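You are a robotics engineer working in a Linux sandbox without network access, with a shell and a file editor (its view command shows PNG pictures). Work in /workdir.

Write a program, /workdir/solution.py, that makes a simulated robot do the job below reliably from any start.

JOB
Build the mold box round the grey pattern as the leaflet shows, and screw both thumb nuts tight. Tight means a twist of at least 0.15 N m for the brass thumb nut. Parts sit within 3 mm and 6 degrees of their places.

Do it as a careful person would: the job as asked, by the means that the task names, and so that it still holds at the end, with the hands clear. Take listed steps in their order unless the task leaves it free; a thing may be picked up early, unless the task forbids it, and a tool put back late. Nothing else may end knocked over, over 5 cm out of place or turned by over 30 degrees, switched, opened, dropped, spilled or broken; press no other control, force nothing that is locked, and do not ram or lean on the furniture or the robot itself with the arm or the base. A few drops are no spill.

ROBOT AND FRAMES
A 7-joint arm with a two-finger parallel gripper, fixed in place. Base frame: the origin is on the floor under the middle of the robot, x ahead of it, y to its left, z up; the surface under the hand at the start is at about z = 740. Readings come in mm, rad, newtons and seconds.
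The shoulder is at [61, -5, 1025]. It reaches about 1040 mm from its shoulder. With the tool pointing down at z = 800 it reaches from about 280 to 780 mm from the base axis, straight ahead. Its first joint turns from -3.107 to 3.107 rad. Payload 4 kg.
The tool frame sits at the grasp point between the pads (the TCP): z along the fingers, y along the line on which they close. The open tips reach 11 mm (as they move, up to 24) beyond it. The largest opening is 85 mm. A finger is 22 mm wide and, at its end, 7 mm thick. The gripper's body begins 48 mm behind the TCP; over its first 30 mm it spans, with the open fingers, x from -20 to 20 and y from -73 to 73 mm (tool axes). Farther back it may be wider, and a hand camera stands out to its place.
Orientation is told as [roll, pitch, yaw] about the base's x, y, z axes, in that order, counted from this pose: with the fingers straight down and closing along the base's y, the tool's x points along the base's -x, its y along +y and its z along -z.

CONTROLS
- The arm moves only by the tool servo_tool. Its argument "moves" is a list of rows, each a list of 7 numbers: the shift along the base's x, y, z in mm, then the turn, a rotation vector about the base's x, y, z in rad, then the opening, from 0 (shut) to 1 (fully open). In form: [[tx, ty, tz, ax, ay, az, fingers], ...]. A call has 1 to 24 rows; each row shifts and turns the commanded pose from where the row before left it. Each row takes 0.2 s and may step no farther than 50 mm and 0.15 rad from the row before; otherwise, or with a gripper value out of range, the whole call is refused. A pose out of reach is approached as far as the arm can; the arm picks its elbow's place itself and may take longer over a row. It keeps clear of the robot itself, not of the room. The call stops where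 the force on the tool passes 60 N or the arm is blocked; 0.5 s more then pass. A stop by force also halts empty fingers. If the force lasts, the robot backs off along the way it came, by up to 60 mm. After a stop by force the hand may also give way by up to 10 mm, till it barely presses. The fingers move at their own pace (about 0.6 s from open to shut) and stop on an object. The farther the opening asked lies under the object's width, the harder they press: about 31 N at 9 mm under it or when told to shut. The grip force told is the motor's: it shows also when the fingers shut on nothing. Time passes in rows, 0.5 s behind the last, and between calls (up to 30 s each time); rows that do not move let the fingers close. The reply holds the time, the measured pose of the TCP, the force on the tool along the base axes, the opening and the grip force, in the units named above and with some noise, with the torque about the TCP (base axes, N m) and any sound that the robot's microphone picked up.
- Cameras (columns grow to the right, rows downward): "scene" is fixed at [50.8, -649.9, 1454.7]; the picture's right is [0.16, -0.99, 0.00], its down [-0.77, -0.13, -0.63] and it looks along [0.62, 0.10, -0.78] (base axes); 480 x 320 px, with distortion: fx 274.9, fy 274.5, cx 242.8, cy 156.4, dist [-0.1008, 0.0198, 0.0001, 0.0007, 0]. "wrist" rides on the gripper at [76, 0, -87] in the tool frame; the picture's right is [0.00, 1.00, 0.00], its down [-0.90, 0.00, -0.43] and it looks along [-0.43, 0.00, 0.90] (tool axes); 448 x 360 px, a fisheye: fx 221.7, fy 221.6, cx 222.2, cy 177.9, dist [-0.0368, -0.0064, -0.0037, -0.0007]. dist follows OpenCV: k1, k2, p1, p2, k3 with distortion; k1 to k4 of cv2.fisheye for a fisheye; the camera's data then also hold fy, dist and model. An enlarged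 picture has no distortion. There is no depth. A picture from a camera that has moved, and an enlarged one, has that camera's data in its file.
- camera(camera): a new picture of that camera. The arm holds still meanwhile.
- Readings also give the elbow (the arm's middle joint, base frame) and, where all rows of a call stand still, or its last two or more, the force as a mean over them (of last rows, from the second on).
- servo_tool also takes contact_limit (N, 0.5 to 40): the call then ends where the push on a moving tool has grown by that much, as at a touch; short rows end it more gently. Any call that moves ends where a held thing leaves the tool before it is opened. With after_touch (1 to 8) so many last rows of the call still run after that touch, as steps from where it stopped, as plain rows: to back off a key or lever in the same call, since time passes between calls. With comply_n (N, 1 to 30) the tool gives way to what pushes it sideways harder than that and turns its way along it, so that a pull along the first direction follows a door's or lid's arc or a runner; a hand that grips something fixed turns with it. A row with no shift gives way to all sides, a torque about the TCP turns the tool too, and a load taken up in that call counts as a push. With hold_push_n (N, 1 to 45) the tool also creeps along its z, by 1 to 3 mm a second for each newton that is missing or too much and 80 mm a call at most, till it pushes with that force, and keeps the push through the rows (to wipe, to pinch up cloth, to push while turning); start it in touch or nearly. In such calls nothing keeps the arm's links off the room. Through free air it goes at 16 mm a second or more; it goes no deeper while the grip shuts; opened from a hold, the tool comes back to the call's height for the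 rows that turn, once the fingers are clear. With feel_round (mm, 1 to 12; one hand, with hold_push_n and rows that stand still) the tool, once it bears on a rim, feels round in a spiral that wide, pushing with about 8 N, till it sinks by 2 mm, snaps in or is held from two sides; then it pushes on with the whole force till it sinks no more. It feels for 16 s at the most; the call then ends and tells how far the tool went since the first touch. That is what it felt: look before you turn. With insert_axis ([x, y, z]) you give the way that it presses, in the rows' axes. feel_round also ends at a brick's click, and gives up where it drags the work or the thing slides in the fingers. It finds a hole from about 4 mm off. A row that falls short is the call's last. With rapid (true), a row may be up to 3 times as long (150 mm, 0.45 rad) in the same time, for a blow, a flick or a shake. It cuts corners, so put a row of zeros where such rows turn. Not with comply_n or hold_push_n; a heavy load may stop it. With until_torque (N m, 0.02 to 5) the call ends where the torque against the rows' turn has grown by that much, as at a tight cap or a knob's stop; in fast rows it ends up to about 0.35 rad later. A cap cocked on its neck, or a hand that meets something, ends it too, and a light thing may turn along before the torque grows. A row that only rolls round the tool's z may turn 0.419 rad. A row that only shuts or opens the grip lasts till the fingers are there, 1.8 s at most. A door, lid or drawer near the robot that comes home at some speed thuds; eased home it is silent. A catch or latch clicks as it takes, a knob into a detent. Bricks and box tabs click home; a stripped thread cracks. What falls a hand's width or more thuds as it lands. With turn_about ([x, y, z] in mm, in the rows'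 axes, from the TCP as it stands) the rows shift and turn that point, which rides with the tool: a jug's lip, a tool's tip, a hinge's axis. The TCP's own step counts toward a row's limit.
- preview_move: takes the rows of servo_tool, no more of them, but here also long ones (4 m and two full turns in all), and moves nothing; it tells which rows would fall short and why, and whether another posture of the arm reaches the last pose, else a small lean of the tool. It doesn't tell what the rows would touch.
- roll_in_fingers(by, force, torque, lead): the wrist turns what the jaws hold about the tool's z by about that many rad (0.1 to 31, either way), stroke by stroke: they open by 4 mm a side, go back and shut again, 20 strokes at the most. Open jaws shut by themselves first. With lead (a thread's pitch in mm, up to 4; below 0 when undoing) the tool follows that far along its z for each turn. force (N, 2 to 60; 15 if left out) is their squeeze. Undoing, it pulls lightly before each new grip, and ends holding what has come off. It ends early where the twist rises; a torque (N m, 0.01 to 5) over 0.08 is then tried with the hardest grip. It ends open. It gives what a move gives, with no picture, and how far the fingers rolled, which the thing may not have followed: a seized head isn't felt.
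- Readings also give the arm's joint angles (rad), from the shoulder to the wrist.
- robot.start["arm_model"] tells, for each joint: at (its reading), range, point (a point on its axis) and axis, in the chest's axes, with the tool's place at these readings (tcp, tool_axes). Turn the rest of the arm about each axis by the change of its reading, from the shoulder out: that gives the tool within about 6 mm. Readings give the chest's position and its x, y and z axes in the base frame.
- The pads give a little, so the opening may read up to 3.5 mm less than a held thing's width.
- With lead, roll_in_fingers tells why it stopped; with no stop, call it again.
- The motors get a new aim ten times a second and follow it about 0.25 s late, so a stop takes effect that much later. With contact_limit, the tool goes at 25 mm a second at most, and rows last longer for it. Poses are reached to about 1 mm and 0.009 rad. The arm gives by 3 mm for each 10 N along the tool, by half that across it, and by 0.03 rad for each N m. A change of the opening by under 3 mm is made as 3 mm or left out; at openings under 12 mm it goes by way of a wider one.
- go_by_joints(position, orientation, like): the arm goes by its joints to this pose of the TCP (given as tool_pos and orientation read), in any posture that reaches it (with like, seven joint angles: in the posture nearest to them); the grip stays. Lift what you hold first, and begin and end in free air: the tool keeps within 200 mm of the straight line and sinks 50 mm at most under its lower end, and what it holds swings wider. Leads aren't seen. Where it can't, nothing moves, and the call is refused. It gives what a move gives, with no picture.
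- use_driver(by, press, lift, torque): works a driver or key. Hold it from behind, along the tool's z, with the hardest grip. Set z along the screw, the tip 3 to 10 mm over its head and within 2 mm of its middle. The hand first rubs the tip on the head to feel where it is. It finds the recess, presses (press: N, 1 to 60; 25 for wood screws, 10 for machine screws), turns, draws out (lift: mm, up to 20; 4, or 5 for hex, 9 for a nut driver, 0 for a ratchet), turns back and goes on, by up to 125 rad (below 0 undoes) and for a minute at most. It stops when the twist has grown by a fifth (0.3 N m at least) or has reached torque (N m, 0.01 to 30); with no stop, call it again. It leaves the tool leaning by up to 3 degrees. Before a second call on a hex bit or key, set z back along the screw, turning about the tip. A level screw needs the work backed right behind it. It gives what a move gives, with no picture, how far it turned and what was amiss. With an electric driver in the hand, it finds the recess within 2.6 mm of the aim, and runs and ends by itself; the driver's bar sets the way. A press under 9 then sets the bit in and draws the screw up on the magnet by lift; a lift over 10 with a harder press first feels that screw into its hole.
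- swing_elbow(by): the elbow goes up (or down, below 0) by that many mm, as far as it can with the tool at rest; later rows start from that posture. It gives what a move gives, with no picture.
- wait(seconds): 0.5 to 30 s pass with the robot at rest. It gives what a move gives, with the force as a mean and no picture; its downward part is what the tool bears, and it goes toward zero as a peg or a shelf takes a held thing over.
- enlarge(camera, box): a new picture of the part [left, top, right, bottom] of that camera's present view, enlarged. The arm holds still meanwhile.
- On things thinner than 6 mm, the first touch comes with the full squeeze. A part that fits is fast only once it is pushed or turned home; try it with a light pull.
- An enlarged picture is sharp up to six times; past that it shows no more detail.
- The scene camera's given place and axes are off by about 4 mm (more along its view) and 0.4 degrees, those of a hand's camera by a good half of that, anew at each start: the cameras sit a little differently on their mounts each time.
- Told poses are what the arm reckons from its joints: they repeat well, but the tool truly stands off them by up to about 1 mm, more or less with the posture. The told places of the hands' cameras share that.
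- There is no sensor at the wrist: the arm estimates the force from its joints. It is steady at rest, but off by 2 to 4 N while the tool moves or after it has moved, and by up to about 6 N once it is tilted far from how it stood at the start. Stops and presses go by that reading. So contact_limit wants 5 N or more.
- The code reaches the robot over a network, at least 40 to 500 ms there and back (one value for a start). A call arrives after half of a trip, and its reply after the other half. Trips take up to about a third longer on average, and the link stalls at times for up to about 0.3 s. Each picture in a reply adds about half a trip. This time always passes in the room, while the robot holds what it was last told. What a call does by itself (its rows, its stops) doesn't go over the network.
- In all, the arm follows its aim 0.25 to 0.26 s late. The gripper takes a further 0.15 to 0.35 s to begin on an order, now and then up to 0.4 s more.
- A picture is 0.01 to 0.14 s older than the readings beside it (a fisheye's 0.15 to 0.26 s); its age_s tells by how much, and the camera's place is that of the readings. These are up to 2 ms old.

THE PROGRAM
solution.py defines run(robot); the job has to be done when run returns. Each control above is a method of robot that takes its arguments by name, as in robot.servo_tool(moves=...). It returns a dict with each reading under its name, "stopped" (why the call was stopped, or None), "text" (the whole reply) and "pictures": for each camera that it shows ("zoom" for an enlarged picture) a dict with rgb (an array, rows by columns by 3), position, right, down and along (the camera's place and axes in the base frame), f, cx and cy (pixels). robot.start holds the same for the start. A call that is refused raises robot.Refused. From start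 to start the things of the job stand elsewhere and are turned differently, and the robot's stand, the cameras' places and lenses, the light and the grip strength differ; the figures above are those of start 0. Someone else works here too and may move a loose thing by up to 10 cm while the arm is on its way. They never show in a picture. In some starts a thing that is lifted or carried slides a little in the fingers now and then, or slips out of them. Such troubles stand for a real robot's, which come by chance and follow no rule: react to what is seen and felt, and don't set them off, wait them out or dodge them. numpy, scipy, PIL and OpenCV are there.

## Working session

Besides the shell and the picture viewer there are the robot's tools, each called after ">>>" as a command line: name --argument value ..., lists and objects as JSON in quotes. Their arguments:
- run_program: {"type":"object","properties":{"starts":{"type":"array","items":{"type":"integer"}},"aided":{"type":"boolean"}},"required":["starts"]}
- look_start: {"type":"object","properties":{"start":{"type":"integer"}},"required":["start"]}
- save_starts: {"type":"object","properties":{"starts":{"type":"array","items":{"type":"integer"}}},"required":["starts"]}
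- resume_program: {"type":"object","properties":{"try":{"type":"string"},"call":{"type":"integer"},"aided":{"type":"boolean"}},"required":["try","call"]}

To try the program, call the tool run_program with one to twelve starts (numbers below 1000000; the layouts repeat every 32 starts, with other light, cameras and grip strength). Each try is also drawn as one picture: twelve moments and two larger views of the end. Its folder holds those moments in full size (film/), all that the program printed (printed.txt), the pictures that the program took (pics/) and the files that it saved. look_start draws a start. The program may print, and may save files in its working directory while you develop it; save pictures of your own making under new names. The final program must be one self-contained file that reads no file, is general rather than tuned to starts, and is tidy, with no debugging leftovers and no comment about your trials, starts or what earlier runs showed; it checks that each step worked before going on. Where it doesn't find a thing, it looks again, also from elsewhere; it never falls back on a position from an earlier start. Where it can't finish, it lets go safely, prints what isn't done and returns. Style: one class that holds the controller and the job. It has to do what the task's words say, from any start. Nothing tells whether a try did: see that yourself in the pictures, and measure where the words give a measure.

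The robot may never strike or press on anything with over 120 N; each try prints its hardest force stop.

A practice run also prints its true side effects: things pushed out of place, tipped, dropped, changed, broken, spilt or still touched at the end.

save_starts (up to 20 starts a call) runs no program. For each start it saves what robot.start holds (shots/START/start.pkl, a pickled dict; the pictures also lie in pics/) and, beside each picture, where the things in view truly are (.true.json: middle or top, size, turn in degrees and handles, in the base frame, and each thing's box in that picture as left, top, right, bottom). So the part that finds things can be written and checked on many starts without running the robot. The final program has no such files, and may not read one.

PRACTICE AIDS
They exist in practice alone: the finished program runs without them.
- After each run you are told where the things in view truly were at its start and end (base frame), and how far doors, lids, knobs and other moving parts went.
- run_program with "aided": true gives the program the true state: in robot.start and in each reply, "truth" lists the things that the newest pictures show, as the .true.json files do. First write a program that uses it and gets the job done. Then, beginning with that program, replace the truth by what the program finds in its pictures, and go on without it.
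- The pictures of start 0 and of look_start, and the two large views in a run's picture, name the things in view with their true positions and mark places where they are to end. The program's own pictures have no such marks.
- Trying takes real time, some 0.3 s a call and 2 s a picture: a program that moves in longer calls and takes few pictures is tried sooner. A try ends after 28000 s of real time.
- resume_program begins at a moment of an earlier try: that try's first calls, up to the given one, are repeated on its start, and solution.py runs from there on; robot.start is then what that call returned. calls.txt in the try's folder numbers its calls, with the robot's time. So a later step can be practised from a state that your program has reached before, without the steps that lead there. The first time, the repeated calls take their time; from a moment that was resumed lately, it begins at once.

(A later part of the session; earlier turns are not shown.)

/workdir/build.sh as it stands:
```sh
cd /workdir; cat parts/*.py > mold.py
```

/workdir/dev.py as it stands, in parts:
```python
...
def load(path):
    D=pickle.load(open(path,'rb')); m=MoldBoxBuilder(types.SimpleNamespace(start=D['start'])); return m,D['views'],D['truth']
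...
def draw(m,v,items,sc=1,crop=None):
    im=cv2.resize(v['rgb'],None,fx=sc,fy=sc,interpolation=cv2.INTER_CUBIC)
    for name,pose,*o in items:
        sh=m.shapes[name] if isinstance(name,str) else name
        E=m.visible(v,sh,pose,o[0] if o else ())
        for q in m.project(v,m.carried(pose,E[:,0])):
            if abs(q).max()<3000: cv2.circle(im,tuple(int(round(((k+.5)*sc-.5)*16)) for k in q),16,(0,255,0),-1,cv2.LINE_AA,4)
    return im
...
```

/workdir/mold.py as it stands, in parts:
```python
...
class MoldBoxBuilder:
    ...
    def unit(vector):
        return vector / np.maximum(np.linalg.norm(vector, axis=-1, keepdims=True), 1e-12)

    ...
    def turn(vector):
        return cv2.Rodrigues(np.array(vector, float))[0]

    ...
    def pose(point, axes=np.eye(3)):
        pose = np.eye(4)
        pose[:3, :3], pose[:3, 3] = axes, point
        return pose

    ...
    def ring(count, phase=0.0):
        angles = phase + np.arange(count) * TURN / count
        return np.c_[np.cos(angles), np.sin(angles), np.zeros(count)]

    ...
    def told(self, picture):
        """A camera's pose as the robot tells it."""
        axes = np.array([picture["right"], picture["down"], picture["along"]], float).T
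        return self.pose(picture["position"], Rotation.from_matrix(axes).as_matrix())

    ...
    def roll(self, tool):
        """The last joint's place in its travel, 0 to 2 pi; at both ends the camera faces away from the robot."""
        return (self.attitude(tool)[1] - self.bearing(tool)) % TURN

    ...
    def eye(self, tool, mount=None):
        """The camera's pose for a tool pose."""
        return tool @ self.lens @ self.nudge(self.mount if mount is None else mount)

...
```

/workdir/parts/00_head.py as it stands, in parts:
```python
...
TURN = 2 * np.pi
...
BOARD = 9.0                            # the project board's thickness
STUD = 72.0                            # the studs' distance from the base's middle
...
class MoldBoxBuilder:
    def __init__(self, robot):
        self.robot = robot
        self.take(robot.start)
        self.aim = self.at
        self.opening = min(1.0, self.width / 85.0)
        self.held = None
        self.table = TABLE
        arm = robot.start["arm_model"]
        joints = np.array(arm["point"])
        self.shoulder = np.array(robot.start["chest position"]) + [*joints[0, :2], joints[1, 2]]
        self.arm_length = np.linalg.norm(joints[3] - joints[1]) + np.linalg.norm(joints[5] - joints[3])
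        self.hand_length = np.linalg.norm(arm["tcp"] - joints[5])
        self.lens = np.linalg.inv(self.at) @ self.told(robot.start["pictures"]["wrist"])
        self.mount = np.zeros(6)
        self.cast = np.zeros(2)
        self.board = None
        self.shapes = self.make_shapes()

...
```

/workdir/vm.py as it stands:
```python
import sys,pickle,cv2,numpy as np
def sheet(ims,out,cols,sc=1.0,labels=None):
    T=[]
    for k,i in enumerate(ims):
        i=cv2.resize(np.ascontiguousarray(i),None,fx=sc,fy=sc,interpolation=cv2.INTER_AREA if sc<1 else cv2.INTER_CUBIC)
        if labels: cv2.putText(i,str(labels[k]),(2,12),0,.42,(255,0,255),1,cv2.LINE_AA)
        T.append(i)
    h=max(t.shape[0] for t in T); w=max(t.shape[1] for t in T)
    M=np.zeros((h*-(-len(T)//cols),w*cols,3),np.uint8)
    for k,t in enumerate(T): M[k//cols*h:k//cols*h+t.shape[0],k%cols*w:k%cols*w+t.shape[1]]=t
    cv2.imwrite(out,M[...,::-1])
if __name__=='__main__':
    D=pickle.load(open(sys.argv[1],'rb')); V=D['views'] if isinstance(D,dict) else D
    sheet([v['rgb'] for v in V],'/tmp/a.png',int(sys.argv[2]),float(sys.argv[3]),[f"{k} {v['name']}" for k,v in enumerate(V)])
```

View /tmp/a.png

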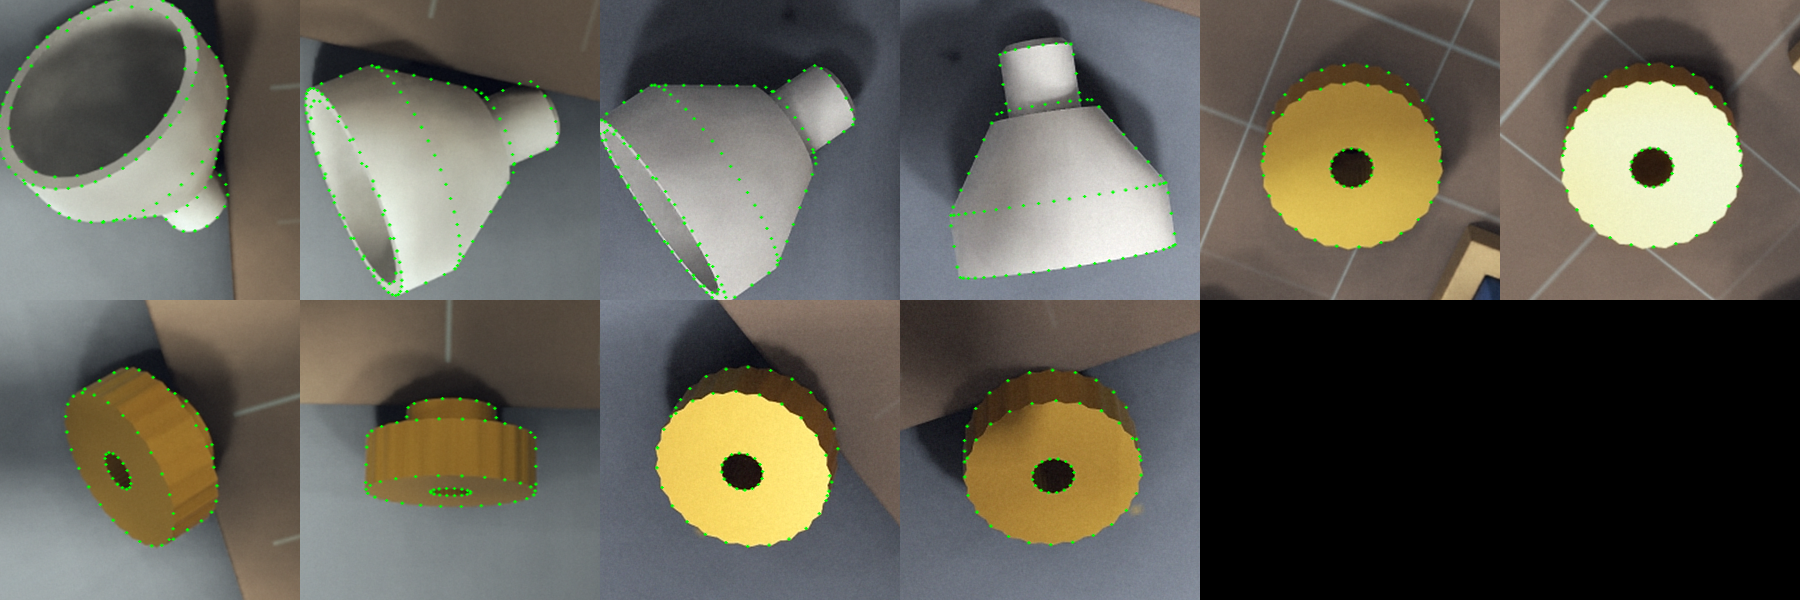

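```bash
cd /workdir && cat > parts/07_shapes.py <<'E'

    # ------------------------------------------------------------------ shapes

    def prism(self, polygon, heights, scales=(1, 1), spacing=3.0, axes=np.eye(3), centre=(0, 0, 0), rims=(0, 1, 2)):
        """A body's edges (point, direction, the two faces' normals), skin (point, normal) and hull (planes)."""
        flat = np.array(polygon, float)[:, :2]
        loops = [np.c_[flat * scale, np.full(len(flat), z)] @ axes.T + centre for z, scale in zip(heights, scales)]
        sides = [self.unit(np.cross(np.roll(low, -1, 0) - low, high - low)) for low, high in zip(loops, loops[1:])]
        faces = [np.tile(-axes[:, 2], (len(flat), 1)), *sides, np.tile(axes[:, 2], (len(flat), 1))]
        lines = [line for low, high, side in zip(loops, loops[1:], sides)
                 for line in zip(low, high, side, np.roll(side, 1, 0))]
        lines += [line for k, loop in enumerate(loops) if k in rims
                  for line in zip(loop, np.roll(loop, -1, 0), faces[k], faces[k + 1])]
        edges, skin = [], []
        for a, b, n, m in lines:
            count = max(1, round(np.linalg.norm(b - a) / spacing))
            for point in a + (b - a) * (np.arange(count)[:, None] + 0.5) / count:
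                edges.append((point, self.unit(b - a), n, m))
                if n @ m < SHARP:
                    skin += [(point - 1.6 * self.unit(q - p * (p @ q)), p) for p, q in ((n, m), (m, n))]
        corners = np.concatenate(loops)
        planes = np.unique(ConvexHull(corners).equations.round(6), axis=0)
        return dict(edges=np.array(edges), skin=np.array(skin), hulls=[planes], corners=corners)

    def block(self, length, width, *heights, **options):
        outline = np.array([[1, 1], [-1, 1], [-1, -1], [1, -1]]) * [length / 2, width / 2]
        return self.prism(outline, heights, **options)

    def disc(self, radius, *heights, **options):
        return self.prism(self.ring(32 if radius > 10 else 16) * radius, heights, **options)

    @staticmethod
    def mouth(body):
        """The upper rim of a body, as the mouth of a hole."""
        edges = body["edges"][body["edges"][:, 3, 2] > 0.9]
        edges[:, 2] *= -1
        return dict(edges=edges, skin=body["skin"][:0], hulls=[], corners=body["corners"][:0])

    @staticmethod
    def joined(*pieces, **facts):
        shape = {key: np.concatenate([piece[key] for piece in pieces]) for key in ("edges", "skin", "corners")}
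        shape["hulls"] = [hull for piece in pieces for hull in piece["hulls"]]
        shape["radius"] = np.linalg.norm(shape["corners"], axis=1).max()
        return dict(shape, **facts)

    def wall(self, length, slot, sign, colour):
        """A wall along x with two slots, open upward (sign 1) or downward (sign -1)."""
        outline = [(-length / 2, -22), (length / 2, -22), (length / 2, 22)]
        for x in (slot, -slot):
            outline += [(x + 3.15, 22), (x + 3.15, -0.7), (x - 3.15, -0.7), (x - 3.15, 22)]
        body = self.prism(outline + [(-length / 2, 22)], (-2.5, 2.5), axes=self.turn([sign * TURN / 4, 0, 0]))
        return self.joined(body, colour=colour, folds=2)

    def make_shapes(self):
        """The things of the job, each about its middle; the base and the board about the middle of their tops."""
        hollows = [self.block(113.4, 6.3, -4, 0, centre=(0, y, 0), spacing=7) for y in (-38, 38)]
        hollows += [self.block(6.3, 107.4, -4, 0, centre=(x, 0, 0), spacing=7) for x in (-41, 41)]
        hollows += [self.prism(self.ring(6) * 29.04, (-4, 0), spacing=6)]
        studs = [self.disc(*size, centre=(x, 0, 0), rims=[1], spacing=6)
                 for x in (-STUD, STUD) for size in ((7, 0, 40.4), (3, 40.4, 63.5))]
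        holes = [self.disc(radius, -5, 5, centre=(x, 0, 0)) for x, radius in ((-STUD, 3.55), (0, 6.6), (STUD, 3.55))]
        return {
            "board": self.joined(self.block(760, 330, -BOARD, 0, spacing=12, rims=[1]), colour="brown", folds=2),
            "base": self.joined(self.block(176, 128, -16, 0, rims=[1]), *studs, *map(self.mouth, hollows),
                                colour="grey", folds=2),
            "pattern": self.joined(self.prism(self.ring(6) * 28, (-8.5, 8.5)), colour="grey", folds=6),
            "blue wall": self.wall(112, 41, 1, "blue"),
            "orange wall": self.wall(106, 38, -1, "orange"),
            "bar": self.joined(self.block(170, 24, -5, 5, spacing=4), *map(self.mouth, holes), colour="black", folds=2),
            "nut": self.joined(self.disc(14.05, -2, 7), self.disc(7.5, -7, -2, rims=[0]),
                               self.mouth(self.disc(3.4, -7, 7)), colour="brass", folds=0),
            "cone": self.joined(self.disc(18, -6, 8, 18, scales=(0.5, 1, 1)), self.disc(6, -17, -6, rims=[0]),
                                self.mouth(self.disc(16, 0, 18)), colour="grey", folds=0),
            "rack": self.joined(self.block(120, 14, -3, 3), colour="wood", folds=2),
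            "holder": self.joined(self.block(24, 24, -5.5, 5.5), self.mouth(self.block(13, 13, 0, 5.5)),
                                  colour="wood", folds=4),
        }

    @staticmethod
    def tip(width):
        """How far the fingers reach beyond the TCP at an opening."""
        return np.sqrt(57 ** 2 - (width / 2 - 6) ** 2) - 32.6

    def hand(self, width):
        """The gripper's shape at an opening, in the tool's frame."""
        width = round(width)
        if width not in self.hands:
            y, z, pieces = width / 2, self.tip(width), []
            for side in (1, -1):
                axes = np.array([[0, 0, side], [side, 0, 0], [0, 1, 0]])
                for half, outline in ((11, [(y, z), (y, z - 38), (y + 15, z - 38), (y + 8, z - 19), (y + 7.5, z)]),
                                      (14, [(y + 3, z - 38), (y + 3, z - 52), (y + 33, z - 58), (y + 33, z - 44),
                                            (y + 15, z - 36)]),
                                      (20, [(y + 2, z - 41), (2, -83), (45, -90), (y + 33, z - 58)])):
                    pieces.append(self.prism(outline, (-half, half), axes=axes, spacing=3 if half < 12 else 6))
            pieces += [self.block(62, 90, -150, -72, spacing=9), self.disc(50, -330, -130, spacing=25),
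                       self.block(70, 60, -135, -78, centre=(66, 0, 0), spacing=9)]
            self.hands[width] = self.joined(*pieces[:-1])
            self.hands[width]["bulk"] = self.joined(*pieces)["edges"][:, 0]
        return self.hands[width]
E
python - <<'E'
s=open('/workdir/parts/00_head.py').read()
s=s.replace("CLEAR =","SHARP = 0.8                            # faces whose normals agree less than this meet in a visible edge\nCLEAR =",1).replace("        self.shapes =","        self.hands = {}\n        self.shapes =")
open('/workdir/parts/00_head.py','w').write(s)
s=open('/workdir/parts/20_see.py').read()
s=s.replace("< 0.85","< SHARP")
open('/workdir/parts/20_see.py','w').write(s)
E
sh build.sh; cat > t8.py <<'E'
from dev import *
V=pickle.load(open('runs/008_start9/views.pkl','rb')); S=pickle.load(open('shots/9/start.pkl','rb'))
m=MoldBoxBuilder(types.SimpleNamespace(start=S)); print([(k,v['name'],v['w']) for k,v in enumerate(V)])
ims=[]
for k,v in enumerate(V):
    v['tool']=m.pose(v['tp'],m.told(v)[:3,:3]@m.lens[:3,:3].T); v['eye']=m.eye(v['tool'])
    if 'hover' in v['name'] or 'held' in v['name']: ims.append(draw(m,v,[(m.hand(v['w']),v['tool'])]))
f=dict(S['pictures']['wrist']); f['eye']=m.told(f); ims=ims[:7]+[draw(m,f,[(m.hand(85),m.at)])]
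sheet(ims,'/tmp/a.png',4,1)
E
python t8.py
```

```text
[(0, 'hex pre', 62.5), (1, 'hex held', 48.8), (2, 'hex hover', 48.8), (3, 'hex done', 55.3), (4, 'blue pre', 19.3), (5, 'blue held', 4.9), (6, 'blue hover', 4.9), (7, 'blue done', 12.1), (8, 'blue pre', 18.7), (9, 'blue held', 4.9), (10, 'blue hover', 4.9), (11, 'blue done', 12.1), (12, 'orange pre', 18.7), (13, 'orange held', 0.0), (14, 'orange hover', 0.0), (15, 'orange done', 12.1), (16, 'orange pre', 18.7), (17, 'orange held', 4.9), (18, 'orange hover', 4.9), (19, 'orange done', 12.1), (20, 'bar pre', 38.0), (21, 'bar held', 0.0), (22, 'bar hover', 0.0), (23, 'bar done', 30.8), (24, 'nut pre', 41.9), (25, 'nut held', 28.1), (26, 'nut hover', 28.1)]
```

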